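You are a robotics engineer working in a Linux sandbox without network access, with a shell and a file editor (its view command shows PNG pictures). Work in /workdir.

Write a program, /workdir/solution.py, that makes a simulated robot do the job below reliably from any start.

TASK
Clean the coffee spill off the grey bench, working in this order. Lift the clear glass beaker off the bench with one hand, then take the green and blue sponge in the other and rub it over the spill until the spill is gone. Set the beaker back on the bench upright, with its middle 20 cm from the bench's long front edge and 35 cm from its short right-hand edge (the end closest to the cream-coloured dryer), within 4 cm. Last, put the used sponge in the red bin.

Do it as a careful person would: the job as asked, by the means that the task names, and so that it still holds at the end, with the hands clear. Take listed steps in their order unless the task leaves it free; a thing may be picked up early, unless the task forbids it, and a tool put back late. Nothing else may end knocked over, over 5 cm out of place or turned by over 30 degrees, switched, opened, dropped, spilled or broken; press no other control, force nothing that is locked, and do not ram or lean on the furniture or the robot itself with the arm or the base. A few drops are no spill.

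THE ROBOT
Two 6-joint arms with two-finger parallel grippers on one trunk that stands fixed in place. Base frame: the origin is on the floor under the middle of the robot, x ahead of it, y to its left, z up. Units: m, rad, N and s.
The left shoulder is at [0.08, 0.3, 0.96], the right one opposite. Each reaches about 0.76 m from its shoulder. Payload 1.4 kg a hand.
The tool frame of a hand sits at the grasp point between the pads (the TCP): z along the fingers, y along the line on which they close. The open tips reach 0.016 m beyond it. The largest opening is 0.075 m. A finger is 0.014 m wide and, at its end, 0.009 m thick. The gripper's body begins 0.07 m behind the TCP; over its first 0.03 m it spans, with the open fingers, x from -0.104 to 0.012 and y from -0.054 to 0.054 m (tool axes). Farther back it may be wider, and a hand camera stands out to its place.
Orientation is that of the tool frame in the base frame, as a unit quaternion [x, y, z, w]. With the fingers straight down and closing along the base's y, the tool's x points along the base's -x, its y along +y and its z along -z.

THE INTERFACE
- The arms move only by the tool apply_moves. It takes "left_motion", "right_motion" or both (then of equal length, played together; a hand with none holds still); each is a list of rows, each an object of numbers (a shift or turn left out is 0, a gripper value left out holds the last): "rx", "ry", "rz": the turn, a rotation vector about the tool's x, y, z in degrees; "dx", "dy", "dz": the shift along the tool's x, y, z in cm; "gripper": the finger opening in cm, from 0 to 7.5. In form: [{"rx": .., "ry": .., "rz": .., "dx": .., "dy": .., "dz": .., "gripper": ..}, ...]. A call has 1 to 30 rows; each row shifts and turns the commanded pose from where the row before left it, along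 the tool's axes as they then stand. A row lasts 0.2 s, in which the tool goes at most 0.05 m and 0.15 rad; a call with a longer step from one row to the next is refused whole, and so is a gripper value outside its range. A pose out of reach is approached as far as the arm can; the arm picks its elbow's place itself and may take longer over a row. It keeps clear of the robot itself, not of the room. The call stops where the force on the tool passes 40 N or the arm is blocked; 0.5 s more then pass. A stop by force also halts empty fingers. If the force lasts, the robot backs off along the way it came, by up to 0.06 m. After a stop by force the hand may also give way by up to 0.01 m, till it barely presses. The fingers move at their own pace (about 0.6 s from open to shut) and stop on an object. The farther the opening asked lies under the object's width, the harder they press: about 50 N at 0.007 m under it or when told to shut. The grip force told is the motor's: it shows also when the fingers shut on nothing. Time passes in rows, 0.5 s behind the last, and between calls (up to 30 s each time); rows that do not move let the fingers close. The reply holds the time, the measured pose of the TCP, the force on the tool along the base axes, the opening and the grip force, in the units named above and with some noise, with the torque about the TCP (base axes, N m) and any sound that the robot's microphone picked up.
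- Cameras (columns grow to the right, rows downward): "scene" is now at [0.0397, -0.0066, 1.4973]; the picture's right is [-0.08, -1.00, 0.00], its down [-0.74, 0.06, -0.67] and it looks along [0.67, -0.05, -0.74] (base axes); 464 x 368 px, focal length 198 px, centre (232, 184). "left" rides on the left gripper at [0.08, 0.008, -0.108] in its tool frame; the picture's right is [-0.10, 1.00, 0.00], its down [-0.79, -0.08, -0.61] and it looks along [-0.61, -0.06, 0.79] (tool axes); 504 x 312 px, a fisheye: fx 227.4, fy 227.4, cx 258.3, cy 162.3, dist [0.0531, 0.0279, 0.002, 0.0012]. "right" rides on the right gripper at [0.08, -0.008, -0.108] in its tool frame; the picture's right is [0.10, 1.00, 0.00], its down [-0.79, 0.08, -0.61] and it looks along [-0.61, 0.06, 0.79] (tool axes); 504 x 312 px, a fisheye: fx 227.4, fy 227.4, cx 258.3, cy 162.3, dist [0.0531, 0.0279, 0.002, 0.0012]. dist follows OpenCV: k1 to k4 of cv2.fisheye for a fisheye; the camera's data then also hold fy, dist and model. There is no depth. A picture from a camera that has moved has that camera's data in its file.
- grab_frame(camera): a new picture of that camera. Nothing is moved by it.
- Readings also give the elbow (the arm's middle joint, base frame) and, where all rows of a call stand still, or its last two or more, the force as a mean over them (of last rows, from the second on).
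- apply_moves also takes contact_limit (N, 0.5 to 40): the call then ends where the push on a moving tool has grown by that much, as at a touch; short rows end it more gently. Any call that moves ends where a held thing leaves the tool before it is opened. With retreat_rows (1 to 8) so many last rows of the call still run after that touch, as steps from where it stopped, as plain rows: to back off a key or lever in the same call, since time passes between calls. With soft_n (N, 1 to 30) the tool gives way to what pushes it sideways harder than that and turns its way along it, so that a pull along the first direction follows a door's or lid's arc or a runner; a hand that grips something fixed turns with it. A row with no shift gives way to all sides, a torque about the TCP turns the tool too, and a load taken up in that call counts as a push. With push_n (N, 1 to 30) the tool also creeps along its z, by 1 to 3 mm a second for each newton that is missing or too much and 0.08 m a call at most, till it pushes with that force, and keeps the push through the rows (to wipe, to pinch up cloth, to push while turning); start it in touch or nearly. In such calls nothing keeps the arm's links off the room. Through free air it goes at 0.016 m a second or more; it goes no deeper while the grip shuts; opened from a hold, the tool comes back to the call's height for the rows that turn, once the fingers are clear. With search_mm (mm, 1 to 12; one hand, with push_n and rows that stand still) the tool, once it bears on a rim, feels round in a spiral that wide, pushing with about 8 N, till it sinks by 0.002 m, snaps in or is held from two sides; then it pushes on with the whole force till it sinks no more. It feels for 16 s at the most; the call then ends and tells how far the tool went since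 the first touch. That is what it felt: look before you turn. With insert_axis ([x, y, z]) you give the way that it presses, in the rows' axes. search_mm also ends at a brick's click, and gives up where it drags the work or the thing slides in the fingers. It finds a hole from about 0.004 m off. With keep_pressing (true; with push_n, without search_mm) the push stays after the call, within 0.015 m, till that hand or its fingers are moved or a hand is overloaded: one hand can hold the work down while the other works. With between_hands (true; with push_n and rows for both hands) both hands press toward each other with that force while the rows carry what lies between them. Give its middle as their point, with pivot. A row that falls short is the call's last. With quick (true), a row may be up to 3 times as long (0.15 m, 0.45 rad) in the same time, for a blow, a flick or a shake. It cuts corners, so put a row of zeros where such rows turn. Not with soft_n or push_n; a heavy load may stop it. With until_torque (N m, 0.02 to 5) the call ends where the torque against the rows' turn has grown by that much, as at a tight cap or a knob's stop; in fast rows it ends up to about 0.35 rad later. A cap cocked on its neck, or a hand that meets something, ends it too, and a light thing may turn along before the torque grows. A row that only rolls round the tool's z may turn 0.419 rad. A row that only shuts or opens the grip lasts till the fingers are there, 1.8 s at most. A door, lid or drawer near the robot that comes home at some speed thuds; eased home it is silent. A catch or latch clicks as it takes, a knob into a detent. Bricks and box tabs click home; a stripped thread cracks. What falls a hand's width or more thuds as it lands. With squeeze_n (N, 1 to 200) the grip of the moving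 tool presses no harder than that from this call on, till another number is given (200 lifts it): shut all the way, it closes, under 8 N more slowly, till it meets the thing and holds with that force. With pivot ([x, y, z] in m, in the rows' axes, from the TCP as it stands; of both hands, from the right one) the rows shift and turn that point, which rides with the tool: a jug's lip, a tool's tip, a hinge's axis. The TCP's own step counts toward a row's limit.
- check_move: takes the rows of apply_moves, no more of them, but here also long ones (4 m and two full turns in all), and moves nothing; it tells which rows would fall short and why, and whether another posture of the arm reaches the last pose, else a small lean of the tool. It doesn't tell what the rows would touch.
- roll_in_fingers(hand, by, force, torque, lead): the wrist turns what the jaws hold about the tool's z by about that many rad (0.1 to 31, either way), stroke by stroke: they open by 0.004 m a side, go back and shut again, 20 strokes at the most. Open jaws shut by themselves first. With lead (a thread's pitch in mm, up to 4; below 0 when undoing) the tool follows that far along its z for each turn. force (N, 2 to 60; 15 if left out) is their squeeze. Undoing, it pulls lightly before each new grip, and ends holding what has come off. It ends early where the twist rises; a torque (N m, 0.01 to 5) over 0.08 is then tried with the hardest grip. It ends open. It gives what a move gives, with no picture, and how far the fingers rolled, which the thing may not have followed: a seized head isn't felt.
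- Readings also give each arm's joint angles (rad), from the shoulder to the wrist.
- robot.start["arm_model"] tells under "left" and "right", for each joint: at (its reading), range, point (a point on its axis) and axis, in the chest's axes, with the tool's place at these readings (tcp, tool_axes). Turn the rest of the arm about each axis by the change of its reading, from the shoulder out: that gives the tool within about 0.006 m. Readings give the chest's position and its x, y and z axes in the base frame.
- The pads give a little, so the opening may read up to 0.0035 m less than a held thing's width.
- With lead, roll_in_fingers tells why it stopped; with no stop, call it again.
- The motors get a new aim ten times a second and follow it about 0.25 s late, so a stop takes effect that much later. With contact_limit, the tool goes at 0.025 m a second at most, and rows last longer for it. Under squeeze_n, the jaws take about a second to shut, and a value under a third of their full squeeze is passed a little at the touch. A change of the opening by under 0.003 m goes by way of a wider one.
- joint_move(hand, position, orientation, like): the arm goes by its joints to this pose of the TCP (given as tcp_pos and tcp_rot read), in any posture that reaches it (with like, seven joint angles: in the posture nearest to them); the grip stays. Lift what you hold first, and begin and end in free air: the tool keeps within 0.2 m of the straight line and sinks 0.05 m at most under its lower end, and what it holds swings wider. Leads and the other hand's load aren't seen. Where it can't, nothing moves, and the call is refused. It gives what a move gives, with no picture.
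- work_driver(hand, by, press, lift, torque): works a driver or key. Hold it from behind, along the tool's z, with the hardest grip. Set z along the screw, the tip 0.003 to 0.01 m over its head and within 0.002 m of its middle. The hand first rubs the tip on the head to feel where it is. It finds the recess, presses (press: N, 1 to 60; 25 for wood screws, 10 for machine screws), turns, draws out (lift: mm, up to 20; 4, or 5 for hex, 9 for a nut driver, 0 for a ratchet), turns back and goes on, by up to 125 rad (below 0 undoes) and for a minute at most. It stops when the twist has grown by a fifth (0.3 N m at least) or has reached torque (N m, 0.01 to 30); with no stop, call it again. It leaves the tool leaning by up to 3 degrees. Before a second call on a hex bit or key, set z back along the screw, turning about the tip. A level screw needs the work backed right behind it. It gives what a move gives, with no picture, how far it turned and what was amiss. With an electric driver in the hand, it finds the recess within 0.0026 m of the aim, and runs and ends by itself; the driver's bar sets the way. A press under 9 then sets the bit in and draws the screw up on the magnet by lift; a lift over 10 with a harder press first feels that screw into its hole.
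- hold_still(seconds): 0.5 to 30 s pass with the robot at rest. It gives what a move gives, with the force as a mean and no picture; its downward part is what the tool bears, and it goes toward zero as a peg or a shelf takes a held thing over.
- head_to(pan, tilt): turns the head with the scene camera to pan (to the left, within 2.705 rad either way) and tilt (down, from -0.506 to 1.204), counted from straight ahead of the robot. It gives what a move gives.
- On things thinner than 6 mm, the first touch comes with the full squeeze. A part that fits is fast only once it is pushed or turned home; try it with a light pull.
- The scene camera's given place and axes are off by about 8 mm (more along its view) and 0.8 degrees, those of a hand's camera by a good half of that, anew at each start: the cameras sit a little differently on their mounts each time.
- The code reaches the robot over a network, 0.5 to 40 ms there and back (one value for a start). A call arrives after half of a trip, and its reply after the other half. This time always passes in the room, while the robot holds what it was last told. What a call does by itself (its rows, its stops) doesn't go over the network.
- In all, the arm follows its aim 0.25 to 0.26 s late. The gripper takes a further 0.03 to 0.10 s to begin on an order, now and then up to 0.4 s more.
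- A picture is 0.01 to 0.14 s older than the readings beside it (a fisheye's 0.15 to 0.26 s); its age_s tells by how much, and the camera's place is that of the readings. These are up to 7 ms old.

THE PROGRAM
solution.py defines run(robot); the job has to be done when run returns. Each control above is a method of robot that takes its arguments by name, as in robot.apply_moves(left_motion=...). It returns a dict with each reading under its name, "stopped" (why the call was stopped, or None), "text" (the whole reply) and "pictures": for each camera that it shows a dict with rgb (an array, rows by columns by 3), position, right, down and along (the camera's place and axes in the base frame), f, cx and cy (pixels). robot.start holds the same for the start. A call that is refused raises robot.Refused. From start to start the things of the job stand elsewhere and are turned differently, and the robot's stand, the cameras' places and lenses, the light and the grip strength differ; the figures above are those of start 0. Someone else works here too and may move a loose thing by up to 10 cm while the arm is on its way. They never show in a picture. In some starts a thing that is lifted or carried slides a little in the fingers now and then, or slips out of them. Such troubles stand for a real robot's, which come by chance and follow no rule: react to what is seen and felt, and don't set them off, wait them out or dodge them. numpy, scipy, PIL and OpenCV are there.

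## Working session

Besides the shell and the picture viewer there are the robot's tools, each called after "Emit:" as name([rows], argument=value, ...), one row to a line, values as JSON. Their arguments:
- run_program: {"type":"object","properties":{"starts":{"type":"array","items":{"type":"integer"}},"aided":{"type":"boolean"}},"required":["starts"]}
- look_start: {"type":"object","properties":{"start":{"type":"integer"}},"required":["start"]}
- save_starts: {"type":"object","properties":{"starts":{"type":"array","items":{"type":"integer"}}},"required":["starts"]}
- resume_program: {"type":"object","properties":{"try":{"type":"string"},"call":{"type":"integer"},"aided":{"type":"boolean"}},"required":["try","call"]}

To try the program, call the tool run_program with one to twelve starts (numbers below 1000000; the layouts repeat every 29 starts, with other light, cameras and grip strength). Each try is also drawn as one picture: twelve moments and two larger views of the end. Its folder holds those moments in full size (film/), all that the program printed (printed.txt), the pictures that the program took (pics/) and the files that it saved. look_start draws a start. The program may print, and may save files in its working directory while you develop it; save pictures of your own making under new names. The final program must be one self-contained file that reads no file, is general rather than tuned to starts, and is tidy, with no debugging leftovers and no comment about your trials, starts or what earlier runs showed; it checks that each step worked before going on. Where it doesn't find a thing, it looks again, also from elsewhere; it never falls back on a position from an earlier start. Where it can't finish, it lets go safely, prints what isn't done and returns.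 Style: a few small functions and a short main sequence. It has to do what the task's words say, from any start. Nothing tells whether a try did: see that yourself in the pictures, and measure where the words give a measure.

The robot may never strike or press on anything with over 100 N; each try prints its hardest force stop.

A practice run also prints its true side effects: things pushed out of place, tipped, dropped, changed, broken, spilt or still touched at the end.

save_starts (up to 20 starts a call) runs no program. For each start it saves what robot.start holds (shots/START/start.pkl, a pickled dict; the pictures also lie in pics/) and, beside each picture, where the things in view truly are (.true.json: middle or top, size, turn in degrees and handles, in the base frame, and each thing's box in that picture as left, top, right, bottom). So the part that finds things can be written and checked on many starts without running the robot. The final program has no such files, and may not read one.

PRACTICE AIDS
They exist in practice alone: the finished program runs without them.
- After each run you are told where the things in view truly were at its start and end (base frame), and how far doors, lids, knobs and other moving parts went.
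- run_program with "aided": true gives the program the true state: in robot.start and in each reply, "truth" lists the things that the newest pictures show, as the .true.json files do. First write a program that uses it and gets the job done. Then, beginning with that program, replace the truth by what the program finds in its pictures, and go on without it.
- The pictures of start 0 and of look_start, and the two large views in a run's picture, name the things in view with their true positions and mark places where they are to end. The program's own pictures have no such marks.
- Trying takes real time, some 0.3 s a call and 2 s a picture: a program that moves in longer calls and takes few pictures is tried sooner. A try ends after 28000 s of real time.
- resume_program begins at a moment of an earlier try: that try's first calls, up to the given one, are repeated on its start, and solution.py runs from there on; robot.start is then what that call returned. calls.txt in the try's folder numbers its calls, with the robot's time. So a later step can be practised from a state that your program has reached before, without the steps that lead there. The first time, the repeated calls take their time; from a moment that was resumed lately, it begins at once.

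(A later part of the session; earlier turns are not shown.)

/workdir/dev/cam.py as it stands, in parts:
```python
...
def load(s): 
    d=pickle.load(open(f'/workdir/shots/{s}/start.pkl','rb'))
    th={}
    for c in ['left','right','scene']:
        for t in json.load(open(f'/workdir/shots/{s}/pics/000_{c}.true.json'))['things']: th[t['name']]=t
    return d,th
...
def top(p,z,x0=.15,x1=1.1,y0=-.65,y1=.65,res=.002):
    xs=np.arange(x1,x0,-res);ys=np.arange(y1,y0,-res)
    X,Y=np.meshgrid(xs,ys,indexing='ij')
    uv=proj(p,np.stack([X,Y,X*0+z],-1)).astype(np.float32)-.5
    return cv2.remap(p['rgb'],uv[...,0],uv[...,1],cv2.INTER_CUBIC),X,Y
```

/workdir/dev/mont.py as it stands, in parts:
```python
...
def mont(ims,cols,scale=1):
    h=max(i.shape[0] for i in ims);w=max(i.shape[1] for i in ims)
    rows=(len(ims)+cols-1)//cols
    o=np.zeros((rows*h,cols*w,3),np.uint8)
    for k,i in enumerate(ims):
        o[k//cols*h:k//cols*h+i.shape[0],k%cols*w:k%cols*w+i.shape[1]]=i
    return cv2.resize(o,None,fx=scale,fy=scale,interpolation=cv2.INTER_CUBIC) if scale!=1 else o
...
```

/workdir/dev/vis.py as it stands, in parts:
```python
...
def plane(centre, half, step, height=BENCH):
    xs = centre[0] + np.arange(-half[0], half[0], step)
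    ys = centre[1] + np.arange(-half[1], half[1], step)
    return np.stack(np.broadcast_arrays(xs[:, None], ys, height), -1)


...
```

```bash
cd /workdir; cat dev/t7.py; echo ------; cat dev/base.py; echo ------; cat dev/arm.py; echo ------; cat dev/t5.py; echo -----; cat dev/cam.py; echo ----; cat dev/mont.py
```

```text
import sys,os,time;sys.path.insert(0,'dev')
from cam import load
from vis import *
from mont import mont
from base import sp_pose
np.set_printoptions(precision=3,suppress=True,linewidth=200)
S=[s for s in sorted(int(x) for x in os.listdir('shots')) if os.path.exists(f'shots/{s}/start.pkl')]
ims=[]
for s in S:
    d,th=load(s);t0=time.time();v=View(d['pictures']['scene'])
    c,az=sp_pose(th['sponge']);o=f'{s:2d} '
    for f,(c,az) in((find_sponge,(c,az)),(find_bin,(np.array(th['reject bin']['centre']),th['reject bin']['yaw']+90))):
        r=f(v)
        o+=' | '+' ; '.join('e%.1f d %4.0f %4.0f %4.0f'%(e*1000,*(x[:2]-c[:2])*1000,(x[2]-az+90)%180-90) for e,x in r[:2]).ljust(48 if f is find_sponge else 24)
    sp=find_spill(v);o+=' spill %s'%((sp.max(0)+sp.min(0))[:2]/2)
    P,a=ring_map(v,(.45,-.15),(.33,.4),.002,BENCH+.002,BEAKER_FOOT,.008);P,b=ring_map(v,(.45,-.15),(.33,.4),.002,BENCH+BEAKER_HEIGHT,BEAKER_RIM,.007)
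    sc=a+ndimage.maximum_filter(b,3);i=np.unravel_index(sc.argmax(),sc.shape);far=np.linalg.norm(P-P[i],axis=-1)>.03
    o+=' beaker d %s %.2f (%.2f %.2f) next %.2f  %.1fs'%(((P[i]-th['lab beaker']['centre'])[:2]*1000).round(),sc[i],a[i],b[i],sc[far].max(),time.time()-t0)
    print(o)
    m=(sp.max(0)+sp.min(0))/2
    y,st,pf=first_edge(v,m,180,np.arange(-.35,.15,.005));y,st,pr=first_edge(v,m,-90,np.arange(-.15,.3,.005))
    ims.append(np.clip((np.r_[pf,pf[:2]*0,pr,pf[:6]*0]+5)*100,0,255).astype(np.uint8)[...,None].repeat(3,2))
cv2.imwrite('v/a.png',mont(ims,4,1.7))
------
import numpy as np, pickle, os, time
from scipy.spatial.transform import Rotation as Rot
DOWN=np.diag([-1.,1,-1])
def orient(az,tilt,roll=0):
    return Rot.from_euler('ZY',[az,-tilt],degrees=True).as_matrix()@DOWN@Rot.from_euler('z',roll,degrees=True).as_matrix()
def uv(az):
    u=np.array([np.cos(np.radians(az)),np.sin(np.radians(az)),0]);return u,np.array([-u[1],u[0],0])
class R:
    def __init__(s,robot):
        s.r=robot;s.last=robot.start;s.log=[robot.start];s.cmd={h:s.pose(h) for h in('left','right')}
    def call(s,name,**k):
        s.last={**{a:b for a,b in s.last.items() if 'mean' not in a},"pictures":{},**getattr(s.r,name)(**k)};s.log.append(dict(s.last,call=name));return s.last
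    def pose(s,h): return np.array(s.last[h+'_tcp_pos']),Rot.from_quat(s.last[h+'_tcp_rot']).as_matrix()
    def rows(s,h,p,Rm,step=.03,ang=.12,**ex):
        p0,R0=s.cmd[h];w=Rot.from_matrix(R0.T@Rm).as_rotvec()
        n=max(1,int(np.ceil(max(np.linalg.norm(p-p0)/step,np.linalg.norm(w)/ang))))
        out=[]
        for i in range(n):
            Ri=R0@Rot.from_rotvec(w*i/n).as_matrix();d=Ri.T@(p-p0)/n*100;r=np.degrees(w/n)
            out.append(dict(dx=d[0],dy=d[1],dz=d[2],rx=r[0],ry=r[1],rz=r[2],**ex))
        s.cmd[h]=(p,Rm)
        return out
    def go(s,h,p,Rm=None,step=.03,ex={},still=0,**k):
        Rm=s.cmd[h][1] if Rm is None else Rm
        p=np.array(p,float);rows=s.rows(h,p,Rm,step,**ex)+[{}]*still
        for i in range(0,len(rows),30): s.call('apply_moves',**{h+'_motion':rows[i:i+30]},**k)
        s.say('go',h)
        if s.last['stopped']: s.cmd[h]=s.pose(h)
    def say(s,w,h):
        q,Q=s.pose(h);p,Rm=s.cmd[h]
        print(w,h,q.round(4),'err',((q-p)*1000).round(1),np.degrees(Rot.from_matrix(Q@Rm.T).as_rotvec()).round(1),'F',s.last.get(h+'_mean force',s.last[h+'_wrist_force']),'w',s.last[h+'_gripper_width'],s.last[h+'_grasp_force'],'t',s.last['time'],s.last['stopped'])
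    def settle(s,h,p,Rm=None,tol=.002,n=4,**k):
        s.go(h,p,Rm,**k)
        for i in range(n):
            e=p-s.pose(h)[0]
            if np.linalg.norm(e)<tol: break
            s.go(h,s.cmd[h][0]+e,**k)
    def grip(s,h,w,**k):
        s.call('apply_moves',**{h+'_motion':[dict(gripper=w*100),{},{}]},**k);s.say('grip',h)
    def pic(s,c,names=('sponge',)):
        o=s.call('grab_frame',camera=c)
        print('   pic',c,len(s.log),[{k:v for k,v in t.items() if k in('centre','top_z','tilt','yaw','corners')} for t in o.get('truth',[]) if t['name'] in names])
        return {t['name']:t for t in o.get('truth',[])}
    def save(s): pickle.dump(s.log,open('log.pkl','wb'))
def sp_pose(t):
    c=np.array(t['corners']);e1=c[1]-c[0];e2=c[2]-c[1]
    if np.hypot(*e1[:2])<np.hypot(*e2[:2]): e1=e2
    return np.array([*t['centre'][:2],0]),(np.degrees(np.arctan2(e1[1],e1[0]))+90)%180-90
def run(robot):
    r=R(robot)
    try: main(r)
    finally: r.save()
------
import numpy as np
from scipy.spatial.transform import Rotation as Rot
DOWN=np.diag([-1.,1,-1])
def orient(az,tilt,roll=0):
    az,tilt,roll=np.broadcast_arrays(az,tilt,roll)
    return (Rot.from_euler('ZYZ',np.stack([az,180.-tilt,roll],-1).reshape(-1,3),degrees=True).as_matrix()).reshape(az.shape+(3,3))
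class Reach:
    def __init__(self, model, chest):
        used = [0, 1, 3, 4, 5, 6]
        point = np.array(model["point"])[used] + chest
        tcp, tool = np.array(model["tcp"]) + chest, np.array(model["tool_axes"]).T
        wrist = point[5] + tool[:, 2] * ((point[4] - point[5]) @ tool[:, 2])
        self.foot = np.array([*point[0, :2], point[1, 2]])
        self.shoulder = np.linalg.norm(point[1] - self.foot)
        self.links = np.linalg.norm(np.diff([*point[1:4], wrist], axis=0), axis=1)
        self.wrist = (wrist - tcp) @ tool
        at = np.array(model["at"])[used]
        self.limits = np.array(model["range"])[used]
        self.limits[1:4] += (self.angles(tcp, tool)[0] - at)[1:4, None]
        self.limits[4] -= np.pi / 2
    def angles(self, p, R):
        w = p + R @ self.wrist - self.foot
        yaw = np.arctan2(w[..., 1], w[..., 0])
        out = np.stack([np.cos(yaw), np.sin(yaw), 0 * yaw], -1)
        side = np.stack([-np.sin(yaw), np.cos(yaw), 0 * yaw], -1)
        sx, sy, sz = np.moveaxis(np.einsum("...i,...ij->...j", side, R), -1, 0)
        dip = np.arctan2(-R[..., 2, 2], (R[..., 2] * out).sum(-1))
        a, b, c = self.links
        x = np.hypot(w[..., 0], w[..., 1]) - self.shoulder - c * np.cos(dip)
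        z = w[..., 2] + c * np.sin(dip)
        d = np.hypot(x, z)
        elbow = np.arccos(np.clip((d * d - a * a - b * b) / (2 * a * b), -1, 1))
        upper = -np.arctan2(z, x) - np.arctan2(b * np.sin(elbow), a + b * np.cos(elbow))
        return np.stack([yaw, upper, elbow, dip - upper - elbow, np.arcsin(np.clip(sz,-1,1)), np.arctan2(sx, sy)], -1), a + b - d
    def slack(self, p, R):
        q, stretch = self.angles(p, R)
        room = np.minimum(q - self.limits[:, 0], self.limits[:, 1] - q)
        return np.minimum(stretch, 0.15 * room[..., [1, 3, 4, 5]].min(-1))
------
import sys;sys.path.insert(0,'dev')
from cam import *
from arm import *
d,th=load(0)
L=Reach(d['arm_model']['left'],np.array(d['chest position']))
def handpts(w):
    P=[]
    for s in(-1,1):
        for z in np.linspace(.016,-.07,8):
            f=(.016-z)/.086
            for x in np.linspace(.008*f,-.014-.056*f,3):
                P+= [(x,s*w/2,z),(x,s*(w/2+.008+.02*f),z)]
    P+=[(x,y,z) for x in(-.104,-.046,.012) for y in(-.06,0,.06) for z in(-.07,-.1)]
    P+=[(.08+a,b,-.108+c) for a in(-.015,.02) for b in(-.02,.025) for c in(-.02,.015)]
    return np.array(P)
H=handpts(.07)
def plan(c,yaw,g,back=.015,verbose=False):
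    Rrel=orient(0,g).T;trel=Rrel@np.array([back,0,-.01])
    rad=np.degrees(np.arctan2(c[1]-.3,c[0]-.06))
    az,t,ro=[a.ravel() for a in np.meshgrid(np.arange(-90,91,7.5),np.arange(10,91,5),np.arange(-105,106,7.5))]
    Rt=orient(az+rad,t,ro);Rs=Rt@Rrel
    B=Rot.from_euler('z',yaw,degrees=True).as_matrix()
    ext=abs(B.T@Rs)@(np.array([.045,.03,.016])-.006)+.006
    m=np.array([.047,.067])-ext[:,:2]
    best=None
    dirn=-np.sign(B.T@[c[0]-.06,c[1]-.3,0])[:2]
    for f in [(0,0),(0,1),(1,0),(1,1)]:
        sh=np.maximum(m-.01,0)*f*dirn
        cen=np.c_[c[:2]+sh@B[:2,:2].T,0*t]
        p=cen-Rt@trel
        W=p[:,None]+np.einsum('nij,kj->nki',Rt,H)
        loc=(W[...,:2]-c[:2])@B[:2,:2]
        floor=np.where((abs(loc)<[.06,.08]).all(-1),.855,.815)
        z=np.maximum((floor-W[...,2]).max(1),.825+ext[:,2])
        p[:,2]+=z
        mm=(m-abs(sh)).min(1)
        sc=np.minimum(mm,.015)-.012*Rt[:,2,1]**2-.15*(z-.855)-.01*Rs[:,2,0]**2
        sc[L.slack(p,Rt)<.004]=-9
        i=np.argmax(sc)
        if best is None or sc[i]>best[0]: best=(sc[i],'az %4d t %2d roll %4d | m %3.0f z %.3f closing %3.0f pitch %3.0f Lyaw %3.0f'%(az[i],t[i],ro[i],mm[i]*1000,z[i],np.degrees(np.arcsin(Rt[i,2,1])),np.degrees(np.arcsin(Rs[i,2,0])),(np.degrees(np.arctan2(Rs[i,1,0],Rs[i,0,0]))-yaw)%180-90))
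    return best
for s in list(range(15))+[44]+list(range(16,29)):
    d,th=load(s);b=th['reject bin'];c=np.array(b['centre'])
    rad=np.degrees(np.arctan2(c[1]-.3,c[0]-.06))
    print(s,'r %.3f rel %d'%(np.hypot(c[0]-.06,c[1]-.3),(b['yaw']-rad)%180-90),*['\n     g%d %5.1f %s'%(g,(r:=plan(c,b['yaw'],g))[0]*1000,r[1]) for g in ((0,20,35) if np.hypot(c[0]-.06,c[1]-.3)>.64 else (30,))])
-----
import numpy as np,cv2,json,pickle
def load(s): 
    d=pickle.load(open(f'/workdir/shots/{s}/start.pkl','rb'))
    th={}
    for c in ['left','right','scene']:
        for t in json.load(open(f'/workdir/shots/{s}/pics/000_{c}.true.json'))['things']: th[t['name']]=t
    return d,th
def axes(p): return np.array([p['right'],p['down'],p['along']],float)
def proj(p,P,A=None,pos=None):
    A=axes(p) if A is None else A; pos=p['position'] if pos is None else pos
    c=(np.asarray(P)-pos)@A.T
    if 'dist' in p:
        r=np.hypot(c[...,0],c[...,1]);t=np.arctan2(r,c[...,2]);k=p['dist']
        s=t*(1+k[0]*t**2+k[1]*t**4+k[2]*t**6+k[3]*t**8)/np.maximum(r,1e-9)
    else: s=1/c[...,2]
    return np.stack([p['cx']+p['f']*s*c[...,0],p['cy']+p.get('fy',p['f'])*s*c[...,1]],-1)
def top(p,z,x0=.15,x1=1.1,y0=-.65,y1=.65,res=.002):
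    xs=np.arange(x1,x0,-res);ys=np.arange(y1,y0,-res)
    X,Y=np.meshgrid(xs,ys,indexing='ij')
    uv=proj(p,np.stack([X,Y,X*0+z],-1)).astype(np.float32)-.5
    return cv2.remap(p['rgb'],uv[...,0],uv[...,1],cv2.INTER_CUBIC),X,Y
----
import sys,cv2,numpy as np
def mont(ims,cols,scale=1):
    h=max(i.shape[0] for i in ims);w=max(i.shape[1] for i in ims)
    rows=(len(ims)+cols-1)//cols
    o=np.zeros((rows*h,cols*w,3),np.uint8)
    for k,i in enumerate(ims):
        o[k//cols*h:k//cols*h+i.shape[0],k%cols*w:k%cols*w+i.shape[1]]=i
    return cv2.resize(o,None,fx=scale,fy=scale,interpolation=cv2.INTER_CUBIC) if scale!=1 else o
if __name__=='__main__':
    out=sys.argv[1];cols=int(sys.argv[2]);sc=float(sys.argv[3])
    ims=[]
    for f in sys.argv[4:]:
        i=cv2.imread(f); cv2.putText(i,f[-34:],(3,12),0,0.4,(0,255,255),1); ims.append(i)
    cv2.imwrite(out,mont(ims,cols,sc))
```

```bash
cd /workdir; python3 - <<'E'
import re
s=open('dev/vis.py').read()
s=s.replace('''    xs = centre[0] + np.arange(-half[0], half[0], step)
    ys = centre[1] + np.arange(-half[1], half[1], step)
''','''    xs, ys = (c + step * np.arange(-round(h / step), round(h / step) + 1) for c, h in zip(centre, half))
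''')
open('dev/vis.py','w').write(s)
E
time python3 dev/t7.py
```

```text
 0  | e1.1 d   -3    9   -0                            | e1.0 d    3   10    1    spill [ 0.577 -0.036] beaker d [-4.  3.] 1.78 (1.00 0.48) next 0.20  0.5s
 1  | e1.3 d    1   -3    2                            | e7.2 d    5   -3   -4    spill [0.381 0.006] beaker d [ 2. -3.] 1.36 (0.77 0.54) next 0.25  0.2s
 2  | e1.0 d   22   23    1                            | e4.0 d   33   25  -10    spill [0.499 0.032] beaker d [19. 28.] 1.70 (1.00 0.49) next 0.19  0.3s
 3  | e1.0 d    1  -14    0 ; e17.3 d  348  419  -12   | e5.7 d    1  -16    1    spill [0.577 0.048] beaker d [-2. -4.] 1.59 (1.00 0.59) next 0.19  0.5s
 4  | e0.8 d    0    6    3                            | e2.4 d   -2   12    2    spill [ 0.58  -0.129] beaker d [ 3. 14.] 1.58 (0.99 0.58) next 0.29  0.4s
 5  | e0.9 d    8    7   -0                            | e2.0 d   14    7   -0    spill [ 0.537 -0.085] beaker d [5. 7.] 1.21 (0.92 0.29) next 0.33  0.2s
 6  | e1.1 d   -5   -8    1                            | e1.0 d   -1   -3    1    spill [ 0.426 -0.05 ] beaker d [  1. -11.] 1.61 (0.92 0.65) next 0.22  0.3s
 7  | e1.5 d   12    7    0                            | e1.0 d   19    3   -1    spill [ 0.537 -0.09 ] beaker d [3. 2.] 1.74 (1.00 0.38) next 0.18  0.3s
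 8  | e2.5 d   -2   -0    2                            | e4.4 d   -7    2    1    spill [0.522 0.012] beaker d [-2.  9.] 1.25 (0.89 0.27) next 0.21  0.3s
 9  | e4.5 d   -9  -12   -3                            | e2.9 d  -10   -7    2    spill [0.463 0.053] beaker d [-15.  -5.] 1.55 (1.00 0.44) next 0.21  0.3s
10  | e0.8 d   -0   13    1                            | e1.5 d    4   15    1    spill [ 0.579 -0.027] beaker d [-4. 17.] 1.71 (1.00 0.71) next 0.28  0.3s
11  | e3.4 d  -17  -10    3                            | e5.5 d  -29  -15   -3    spill [ 0.553 -0.051] beaker d [-17.  -4.] 1.52 (0.81 0.67) next 0.22  0.3s
12  | e1.3 d    9  -12   -1                            | e3.2 d   10  -18   -0    spill [ 0.585 -0.056] beaker d [  3. -10.] 1.28 (0.95 0.18) next 0.27  0.3s
13  | e1.1 d   14   12   -0                            | e1.8 d   21    5   -1    spill [0.486 0.066] beaker d [1. 8.] 1.61 (0.94 0.67) next 0.33  0.2s
14  | e1.0 d  -10   16    0                            | e3.5 d   -8   17   -2    spill [0.469 0.027] beaker d [-9. 20.] 1.74 (0.99 0.65) next 0.22  0.3s
16  | e1.1 d    7   -2   -1                            | e2.4 d    9   -0    1    spill [ 0.588 -0.144] beaker d [ 8. -3.] 1.75 (1.00 0.75) next 0.24  0.3s
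17  | e0.9 d    2   14    0                            | e1.5 d    9   13    2    spill [0.566 0.07 ] beaker d [2. 7.] 1.27 (0.91 0.27) next 0.32  0.2s
18  | e5.7 d    1   -2   55                            | e1.4 d   11   14    2    spill [ 0.59  -0.032] beaker d [13.  9.] 1.53 (0.86 0.53) next 0.31  0.3s
19  | e2.2 d   -2   -6    0                            | e4.2 d   -6   -5   -1    spill [ 0.568 -0.043] beaker d [-10.   0.] 1.44 (0.80 0.64) next 0.25  0.3s
20  | e1.2 d   -2   14    2                            | e1.5 d    0   18    1    spill [ 0.581 -0.031] beaker d [ 5. 10.] 1.75 (0.98 0.44) next 0.15  0.2s
21  | e1.3 d    7    8    2                            | e2.3 d   17   11   -1    spill [0.435 0.016] beaker d [3. 7.] 1.60 (1.00 0.29) next 0.18  0.3s
22  | e1.2 d    1    9   -2                            | e3.0 d    3    9   -1    spill [ 0.526 -0.08 ] beaker d [-2. 18.] 1.73 (1.00 0.72) next 0.24  0.3s
23  | e1.6 d   -9    3    0                            | e8.1 d   -9  -11   67    spill [ 0.471 -0.041] beaker d [-8. -4.] 1.61 (0.95 0.42) next 0.28  0.3s
24  | e2.6 d   14    6   -2                            | e4.9 d   24    9    3    spill [0.535 0.116] beaker d [15.  4.] 1.44 (0.97 0.47) next 0.23  0.3s
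25  | e2.3 d   10   -6    2                            | e8.7 d   12  -10   10    spill [0.591 0.056] beaker d [14.  4.] 1.65 (1.00 0.35) next 0.51  0.3s
26  | e0.9 d    6   16    1                            | e1.9 d    9   18    2    spill [0.534 0.025] beaker d [ 8. 17.] 1.66 (0.95 0.70) next 0.25  0.2s
27  | e4.0 d  -10   -8   -5                            | e9.9 d   -3  -25   50    spill [0.418 0.003] beaker d [-8. -3.] 1.69 (0.89 0.75) next 0.24  0.3s
28  | e1.4 d    6    3   -1                            | e26.0 d   -2   16   51   spill [0.429 0.065] beaker d [-4. 15.] 1.59 (0.97 0.56) next 0.24  0.3s
29  | e1.4 d   -8   15    1                            | e1.6 d   -3   16    1    spill [ 0.571 -0.029] beaker d [-10.  15.] 1.85 (1.00 0.40) next 0.27  0.3s
30  | e1.4 d   -1  -16    2                            | e8.6 d    1  -18   -4    spill [ 0.379 -0.004] beaker d [  0. -11.] 1.69 (0.93 0.76) next 0.23  0.3s
31  | e0.8 d    3    2    0                            | e3.2 d   12    5   -3    spill [0.48  0.009] beaker d [1. 0.] 1.46 (0.94 0.25) next 0.15  0.3s
32  | e0.8 d   -6    4    1                            | e6.3 d   -5    7    4    spill [0.561 0.067] beaker d [ 0. 10.] 1.74 (1.00 0.74) next 0.16  0.3s
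33  | e0.9 d    3   -0    1                            | e3.4 d   -1   -1    1    spill [ 0.577 -0.139] beaker d [1. 8.] 1.46 (0.96 0.41) next 0.31  0.3s
34  | e1.6 d  -13   -4    1                            | e4.6 d  -20   -4    1    spill [ 0.513 -0.092] beaker d [-13.   3.] 1.16 (0.91 0.21) next 0.25  0.3s
35  | e1.6 d  -10  -13   -0                            | e3.4 d  -17  -17    2    spill [ 0.419 -0.052] beaker d [-7. -5.] 1.68 (0.95 0.69) next 0.37  0.3s
36  | e1.0 d    2    8    1                            | e3.4 d    3   13    0    spill [ 0.534 -0.079] beaker d [ 9. 12.] 1.16 (0.72 0.31) next 0.18  0.3s
37  | e0.9 d    1   -5   -1                            | e2.8 d    5   -5   -0    spill [0.53  0.003] beaker d [-2. -9.] 1.27 (0.90 0.28) next 0.27  0.3s
38  | e3.1 d   12   -3   -2                            | e1.9 d   11   -6    1    spill [0.478 0.056] beaker d [ 1. -3.] 1.52 (1.00 0.41) next 0.28  0.3s
44  | e1.1 d   -3    3   -1                            | e3.5 d   -5    3    0    spill [0.471 0.015] beaker d [-6. 12.] 1.48 (0.98 0.37) next 0.23  0.3s
real	0m34.724s
user	0m34.241s
sys	0m0.671s
```

View /workdir/start0/pics/000_scene.png

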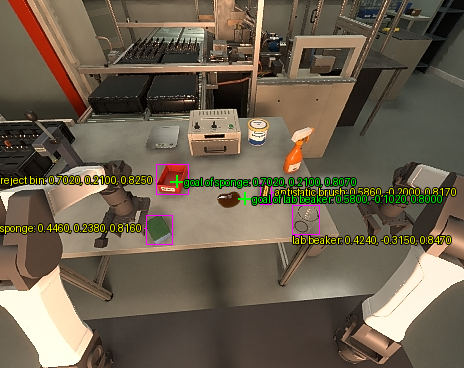

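View /workdir/v/a.png

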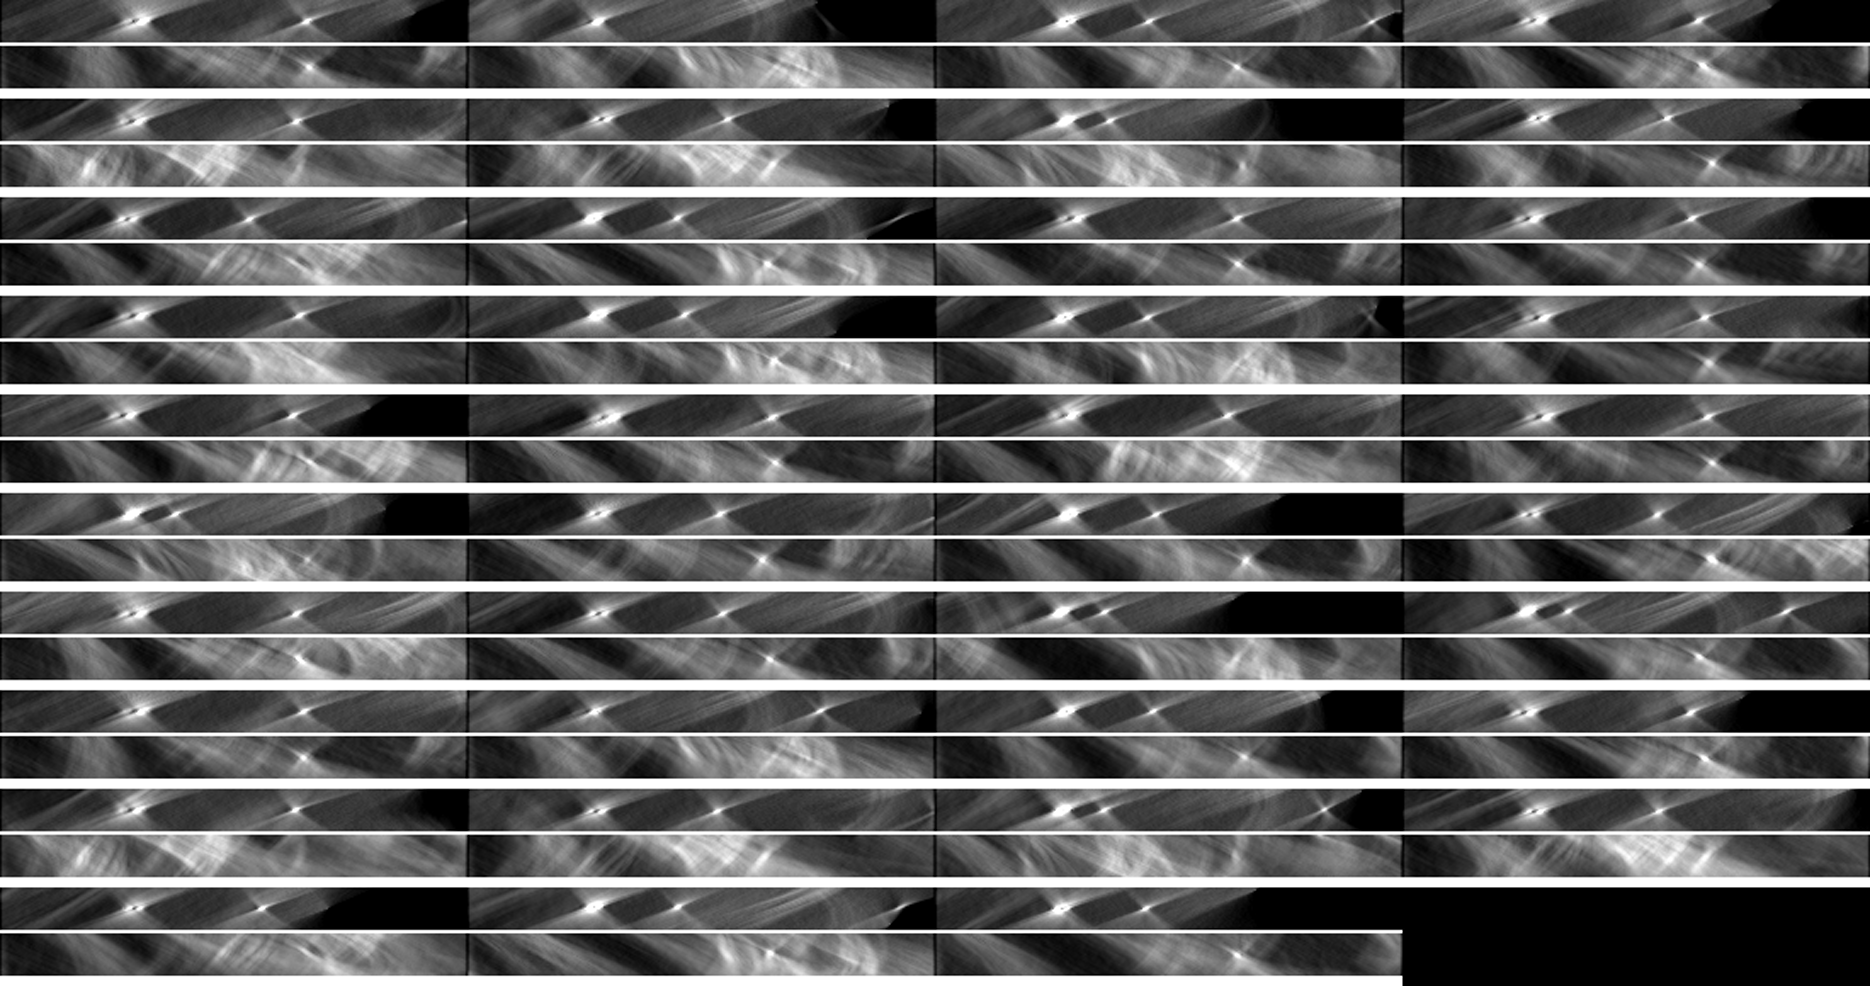

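```bash
cd /workdir; cat > dev/t8.py <<'E'
import sys,os,time;sys.path.insert(0,'dev')
from cam import load,top
from mont import mont
import cv2,numpy as np
ims=[]
for s in [1,4,9,11,17,25,27,28]:
    d,th=load(s)
    im,X,Y=top(d['pictures']['scene'],.8,x0=.05,x1=1.0,y0=-.75,y1=.55,res=.003)
    ims.append(im[...,::-1])
cv2.imwrite('v/b.png',mont(ims,4,1))
E
python3 dev/t8.py
```

```text
(no output)
```

View /workdir/v/b.png

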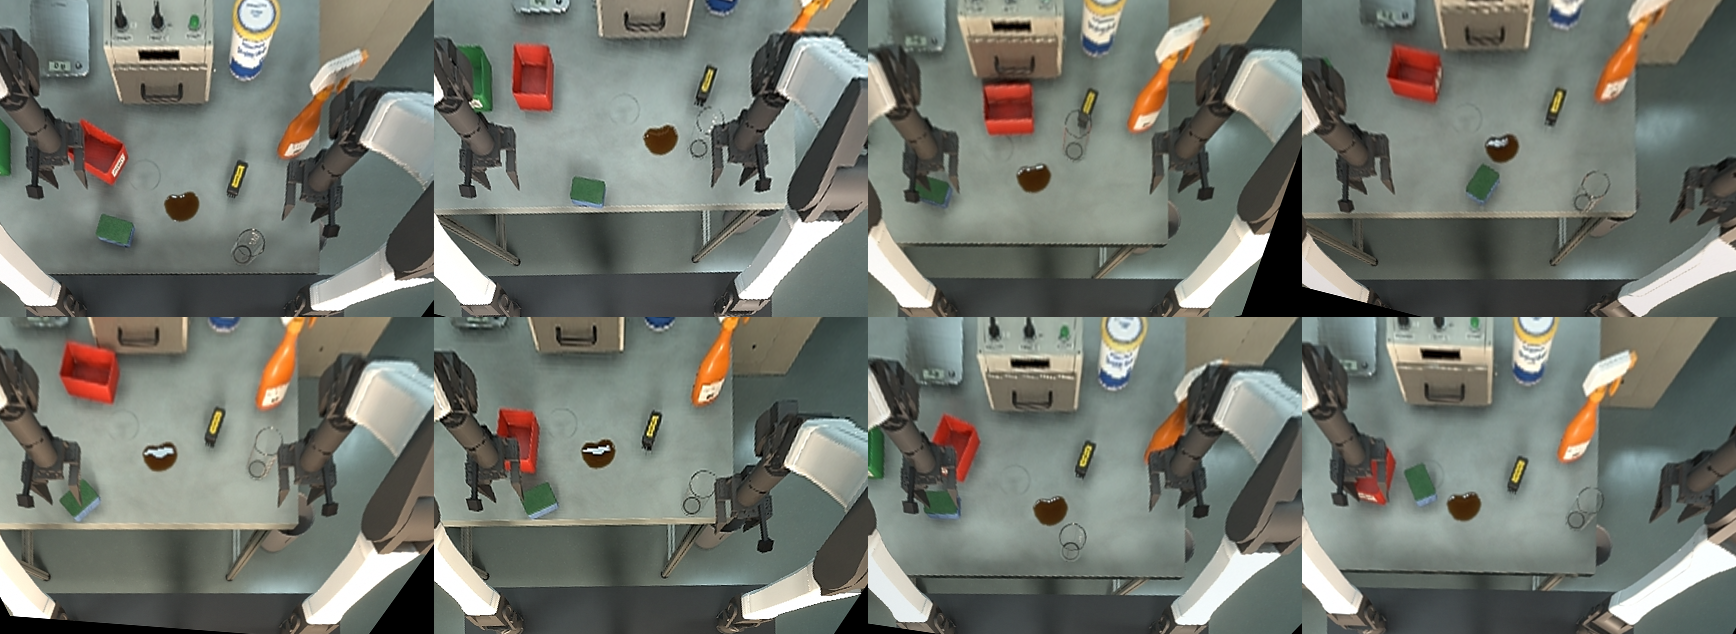

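```bash
cd /workdir; ls runs/00[456]_start0/pics | grep png | tr '\n' ' '; echo; cat runs/006_start0/printed.txt | cut -c1-220 | head -70
```

```text
000_left.png 000_right.png 000_scene.png 009_scene.png 000_left.png 000_right.png 000_scene.png 009_scene.png 012_right.png 016_right.png 019_right.png 022_right.png 026_right.png 030_right.png 033_right.png 038_left.png 041_left.png 045_left.png 048_left.png 052_left.png 056_left.png 060_left.png 063_left.png 066_left.png 070_left.png 071_scene.png 000_left.png 000_right.png 000_scene.png 003_right.png 008_right.png 011_right.png 013_right.png 016_right.png 017_scene.png 025_left.png 028_left.png 031_left.png 033_left.png 034_scene.png 036_left.png 037_scene.png 057_left.png 058_scene.png 063_left.png 065_left.png 066_scene.png 
go right [ 0.33 -0.53  0.97] err [-0.4  0.8 -6.6] [0.  0.9 0. ] F [2.4, -1.2, -1.6] w 0.0752 0.1 t 1.2 None []
go right [ 0.424 -0.348  0.95 ] err [ 0.3 -0.3  6.2] [ 0.3 -0.4  0.3] F [0.7, -0.7, 0.7] w 0.0401 0.0 t 3.1 None []
   pic right 4 [{'name': 'lab beaker', 'centre': [0.433, -0.371, 0.847], 'size': [0.075, 0.071, 0.095], 'yaw': 47.0, 'tilt': 0, 'foot_top_z': [0.8, 0.895]}, {'name': 'sponge', 'centre': [0.446, 0.238, 0.816], 'corners': 
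go right [ 0.424 -0.348  0.92 ] err [ 2.2 -1.6  7.4] [-0.1 -1.3  0.1] F [2.5, -0.7, 3.0] w 0.0401 0.1 t 4.1 None []
go right [ 0.424 -0.348  0.92 ] err [ 0.1 -0.8 -1.9] [ 0.   0.  -0.2] F [0.3, -0.8, 2.3] w 0.0401 0.1 t 4.9 None []
go right [ 0.424 -0.348  0.92 ] err [-0.2  0.  -1.9] [-0.1  0.2 -0.2] F [-0.9, -0.6, -0.9] w 0.0401 0.1 t 5.6 None []
   pic right 8 [{'name': 'lab beaker', 'centre': [0.433, -0.371, 0.847], 'size': [0.075, 0.071, 0.095], 'yaw': 47.0, 'tilt': 0, 'foot_top_z': [0.8, 0.895]}, {'name': 'sponge', 'centre': [0.446, 0.238, 0.816], 'corners': 
go right [ 0.424 -0.348  0.882] err [-1.5  0.1  3. ] [0.  0.2 0. ] F [-1.4, 0.2, 2.1] w 0.0401 0.1 t 7.0 None []
go right [ 0.424 -0.348  0.882] err [ 0.   0.1 -1.9] [-0.1  0.  -0. ] F [3.2, -0.9, 1.4] w 0.0401 0.1 t 7.8 None []
   pic right 11 [{'name': 'lab beaker', 'centre': [0.433, -0.371, 0.847], 'size': [0.075, 0.071, 0.095], 'yaw': 47.0, 'tilt': 0, 'foot_top_z': [0.8, 0.895]}, {'name': 'sponge', 'centre': [0.446, 0.238, 0.816], 'corners':
grip right [0.4249, -0.3463, 0.8798] F [-1.0, -0.7, -0.1] w 0.0085 22.5 t 10.3 None
   pic right 13 [{'name': 'lab beaker', 'centre': [0.429, -0.381, 0.849], 'size': [0.075, 0.071, 0.095], 'yaw': 40.0, 'tilt': 3, 'foot_top_z': [0.799, 0.899]}, {'name': 'sponge', 'centre': [0.446, 0.238, 0.816], 'corners
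go right [ 0.424 -0.348  0.94 ] err [ -5.5   1.1 -12.3] [ 0.4  2.2 -0. ] F [-0.6, 0.4, -3.1] w 0.0084 22.5 t 12.3 None []
   pic right 15 [{'name': 'lab beaker', 'centre': [0.421, -0.38, 0.896], 'size': [0.075, 0.071, 0.095], 'yaw': 40.0, 'tilt': 4, 'foot_top_z': [0.846, 0.946]}, {'name': 'sponge', 'centre': [0.446, 0.238, 0.816], 'corners'
   pic scene 16 [{'name': 'lab beaker', 'centre': [0.421, -0.38, 0.896], 'size': [0.075, 0.071, 0.095], 'yaw': 40.0, 'tilt': 4, 'foot_top_z': [0.846, 0.946]}, {'name': 'sponge', 'centre': [0.446, 0.238, 0.816], 'corners'
go left [0.39 0.3  0.93] err [ 0.5 -0.2 -1.3] [ 0.2 -0.  -0.3] F [4.9, -0.7, 0.7] w 0.0751 0.0 t 13.3 None []
go left [0.438 0.233 0.88 ] err [1.3 0.5 6.3] [-0.7 -0.1  0.2] F [-1.8, 0.5, 1.0] w 0.0751 0.1 t 15.3 None []
go left [0.438 0.233 0.86 ] err [-2.   0.7 -1.2] [-0.1  0.2  0.1] F [1.0, 0.3, 1.7] w 0.0751 0.1 t 16.0 None []
go left [0.438 0.233 0.86 ] err [-1.5  0.7 -1.3] [ 0.  -0.1  0. ] F [-2.3, 0.9, 0.9] w 0.0751 0.0 t 16.8 None []
go left [0.438 0.233 0.86 ] err [-0.4 -0.  -2.4] [0.1 0.  0. ] F [-3.1, 1.9, 0.0] w 0.0751 0.0 t 17.5 None []
go left [0.438 0.233 0.86 ] err [ 1.6 -0.3  0.4] [-0.1 -0.2 -0. ] F [-2.1, 2.1, -1.4] w 0.0751 0.1 t 18.2 None []
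   pic left 23 [{'name': 'lab beaker', 'centre': [0.421, -0.38, 0.896], 'size': [0.075, 0.071, 0.095], 'yaw': 39.0, 'tilt': 4, 'foot_top_z': [0.847, 0.946]}, {'name': 'sponge', 'centre': [0.446, 0.238, 0.816], 'corners':
go left [0.438 0.233 0.823] err [ 3.7 -1.7  3. ] [-0.  -0.4 -0. ] F [1.7, 0.3, 2.8] w 0.0751 0.1 t 19.6 None []
go left [0.438 0.233 0.823] err [-0.1  0.4  0. ] [0.1 0.  0. ] F [2.5, -0.9, 1.1] w 0.0751 0.0 t 20.4 None []
   pic left 26 [{'name': 'lab beaker', 'centre': [0.421, -0.38, 0.897], 'size': [0.075, 0.071, 0.095], 'yaw': 39.0, 'tilt': 4, 'foot_top_z': [0.847, 0.947]}, {'name': 'sponge', 'centre': [0.446, 0.238, 0.816], 'corners':
grip left [0.4395, 0.2335, 0.8245] F [1.3, 0.0, 3.0] w 0.0256 14.5 t 24.8 None
   pic left 28 [{'name': 'lab beaker', 'centre': [0.42, -0.381, 0.897], 'size': [0.075, 0.071, 0.095], 'yaw': 38.0, 'tilt': 4, 'foot_top_z': [0.847, 0.947]}, {'name': 'sponge', 'centre': [0.448, 0.238, 0.817], 'corners':
go left [0.438 0.233 0.88 ] err [ -7.1   2.1 -11.7] [ 0.5  1.8 -0. ] F [-2.7, 0.7, -2.2] w 0.0218 15.5 t 26.5 None []
   pic left 30 [{'name': 'lab beaker', 'centre': [0.42, -0.381, 0.897], 'size': [0.075, 0.071, 0.095], 'yaw': 38.0, 'tilt': 4, 'foot_top_z': [0.847, 0.947]}, {'name': 'sponge', 'centre': [0.439, 0.239, 0.855], 'corners':
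   pic scene 31 [{'name': 'lab beaker', 'centre': [0.42, -0.381, 0.897], 'size': [0.075, 0.071, 0.095], 'yaw': 38.0, 'tilt': 4, 'foot_top_z': [0.847, 0.947]}, {'name': 'sponge', 'centre': [0.439, 0.239, 0.855], 'corners'
go left [ 0.572 -0.035  0.87 ] err [ 2.6  3.9 11.5] [-0.5 -0.6  0.3] F [-5.0, 3.6, 1.1] w 0.0212 16.6 t 29.3 None []
   pic left 33 [{'name': 'lab beaker', 'centre': [0.42, -0.381, 0.897], 'size': [0.075, 0.071, 0.095], 'yaw': 37.0, 'tilt': 4, 'foot_top_z': [0.847, 0.947]}, {'name': 'sponge', 'centre': [0.587, -0.042, 0.878], 'corners'
   pic scene 34 [{'name': 'lab beaker', 'centre': [0.42, -0.381, 0.898], 'size': [0.075, 0.071, 0.095], 'yaw': 37.0, 'tilt': 4, 'foot_top_z': [0.847, 0.948]}, {'name': 'sponge', 'centre': [0.587, -0.042, 0.878], 'corners
go left [ 0.572 -0.035  0.84 ] err [ 0.8 -3.6  6.3] [-0.4 -0.6 -0.2] F [-3.5, 2.3, 0.6] w 0.0212 15.9 t 30.4 None []
go left [ 0.572 -0.035  0.84 ] err [ 1.7 -2.8  3.3] [-0.1 -0.3 -0.2] F [-12.2, 8.6, -0.7] w 0.0105 10.2 t 31.7 None []
go left [ 0.572 -0.035  0.84 ] err [6.  0.8 1. ] [ 0.  -1.2  0.2] F [-7.2, 4.5, 1.4] w 0.0058 17.1 t 32.6 None []
go left [ 0.572 -0.035  0.84 ] err [4.9 0.9 1.7] [ 0.  -1.1  0.3] F [6.9, -3.4, 2.4] w 0.0058 16.9 t 33.3 None []
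shift left [0.5766, -0.0339, 0.8409] F [4.5, -2.1, 3.8] [5.5, -2.41, 3.32] w 0.0058 16.7 t 34.5 None
shift left [0.5765, -0.0342, 0.8412] F [-2.0, 3.1, 2.4] [-5.03, 4.15, 1.79] w 0.0058 16.2 t 35.6 None
shift left [0.5765, -0.0343, 0.8408] F [3.1, -0.3, 3.1] [4.27, -1.58, 3.38] w 0.0058 16.8 t 36.7 None
shift left [0.5772, -0.0346, 0.8395] F [4.6, -1.9, 4.2] [6.1, -2.63, 4.4] w 0.0058 16.7 t 37.9 None
shift left [0.5778, -0.0346, 0.8377] F [4.3, -1.9, 4.5] [4.28, -1.49, 4.56] w 0.0058 17.4 t 39.0 None
shift left [0.5783, -0.0347, 0.8373] F [5.3, -1.3, 5.2] [4.74, -1.04, 5.25] w 0.0058 16.6 t 40.1 None
shift left [0.5787, -0.0349, 0.8371] F [2.9, -1.0, 6.1] [3.14, -0.09, 5.89] w 0.0058 16.7 t 41.3 None
shift left [0.579, -0.0351, 0.8368] F [1.7, -0.3, 6.7] [1.95, 0.4, 6.25] w 0.0058 17.0 t 42.4 None
shift left [0.5802, -0.0348, 0.8348] F [2.5, 0.0, 6.1] [5.04, -1.45, 6.35] w 0.0058 17.0 t 43.6 None
shift left [0.5809, -0.0348, 0.8333] F [4.1, 0.0, 6.9] [4.99, -1.41, 6.99] w 0.0058 16.9 t 44.7 None
shift left [0.5829, -0.0338, 0.8313] F [7.6, -3.7, 6.5] [5.12, -1.52, 6.88] w 0.0057 15.7 t 45.9 None
shift left [0.5836, -0.0336, 0.8305] F [3.0, -0.7, 6.6] [4.59, -1.05, 7.24] w 0.0057 16.0 t 47.0 None
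   pic left 51 [{'name': 'lab beaker', 'centre': [0.42, -0.381, 0.899], 'size': [0.075, 0.071, 0.095], 'yaw': 36.0, 'tilt': 4, 'foot_top_z': [0.849, 0.949]}, {'name': 'sponge', 'centre': [0.581, -0.05, 0.816], 'corners':
   pic scene 52 [{'name': 'lab beaker', 'centre': [0.42, -0.381, 0.899], 'size': [0.075, 0.071, 0.095], 'yaw': 36.0, 'tilt': 4, 'foot_top_z': [0.849, 0.949]}, {'name': 'sponge', 'centre': [0.581, -0.05, 0.816], 'corners'
shift left [0.5912, -0.0211, 0.8299] F [-4.9, 0.1, 5.9] [4.59, -1.05, 7.24] w 0.0058 16.7 t 48.4 None
shift left [0.5757, -0.0589, 0.833] F [4.3, 0.8, 7.0] [4.59, -1.05, 7.24] w 0.0055 18.1 t 51.0 None
shift left [0.5828, -0.049, 0.8306] F [1.8, -1.4, 7.8] [4.59, -1.05, 7.24] w 0.0055 18.7 t 52.3 None
   pic left 56 [{'name': 'lab beaker', 'centre': [0.419, -0.381, 0.899], 'size': [0.075, 0.071, 0.095], 'yaw': 36.0, 'tilt': 4, 'foot_top_z': [0.849, 0.949]}, {'name': 'sponge', 'centre': [0.579, -0.072, 0.816], 'corners
go left [0.488 0.02  0.88 ] err [ -7.8   5.8 -29.3] [ 2.3  4.3 -0.2] F [6.5, -4.9, -0.7] w 0.0055 17.6 t 53.9 None []
   pic left 58 [{'name': 'lab beaker', 'centre': [0.42, -0.381, 0.899], 'size': [0.075, 0.071, 0.095], 'yaw': 36.0, 'tilt': 4, 'foot_top_z': [0.849, 0.949]}, {'name': 'sponge', 'centre': [0.479, 0.004, 0.824], 'corners':
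   pic scene 59 [{'name': 'lab beaker', 'centre': [0.42, -0.382, 0.899], 'size': [0.075, 0.071, 0.095], 'yaw': 36.0, 'tilt': 4, 'foot_top_z': [0.849, 0.949]}, {'name': 'sponge', 'centre': [0.478, 0.004, 0.824], 'corners'
```

```bash
cd /workdir; python3 dev/mont.py v/a.png 3 1.2 $(ls runs/005_start0/pics/*right.png runs/006_start0/pics/*right.png | head -12)
```

```text
(no output)
```

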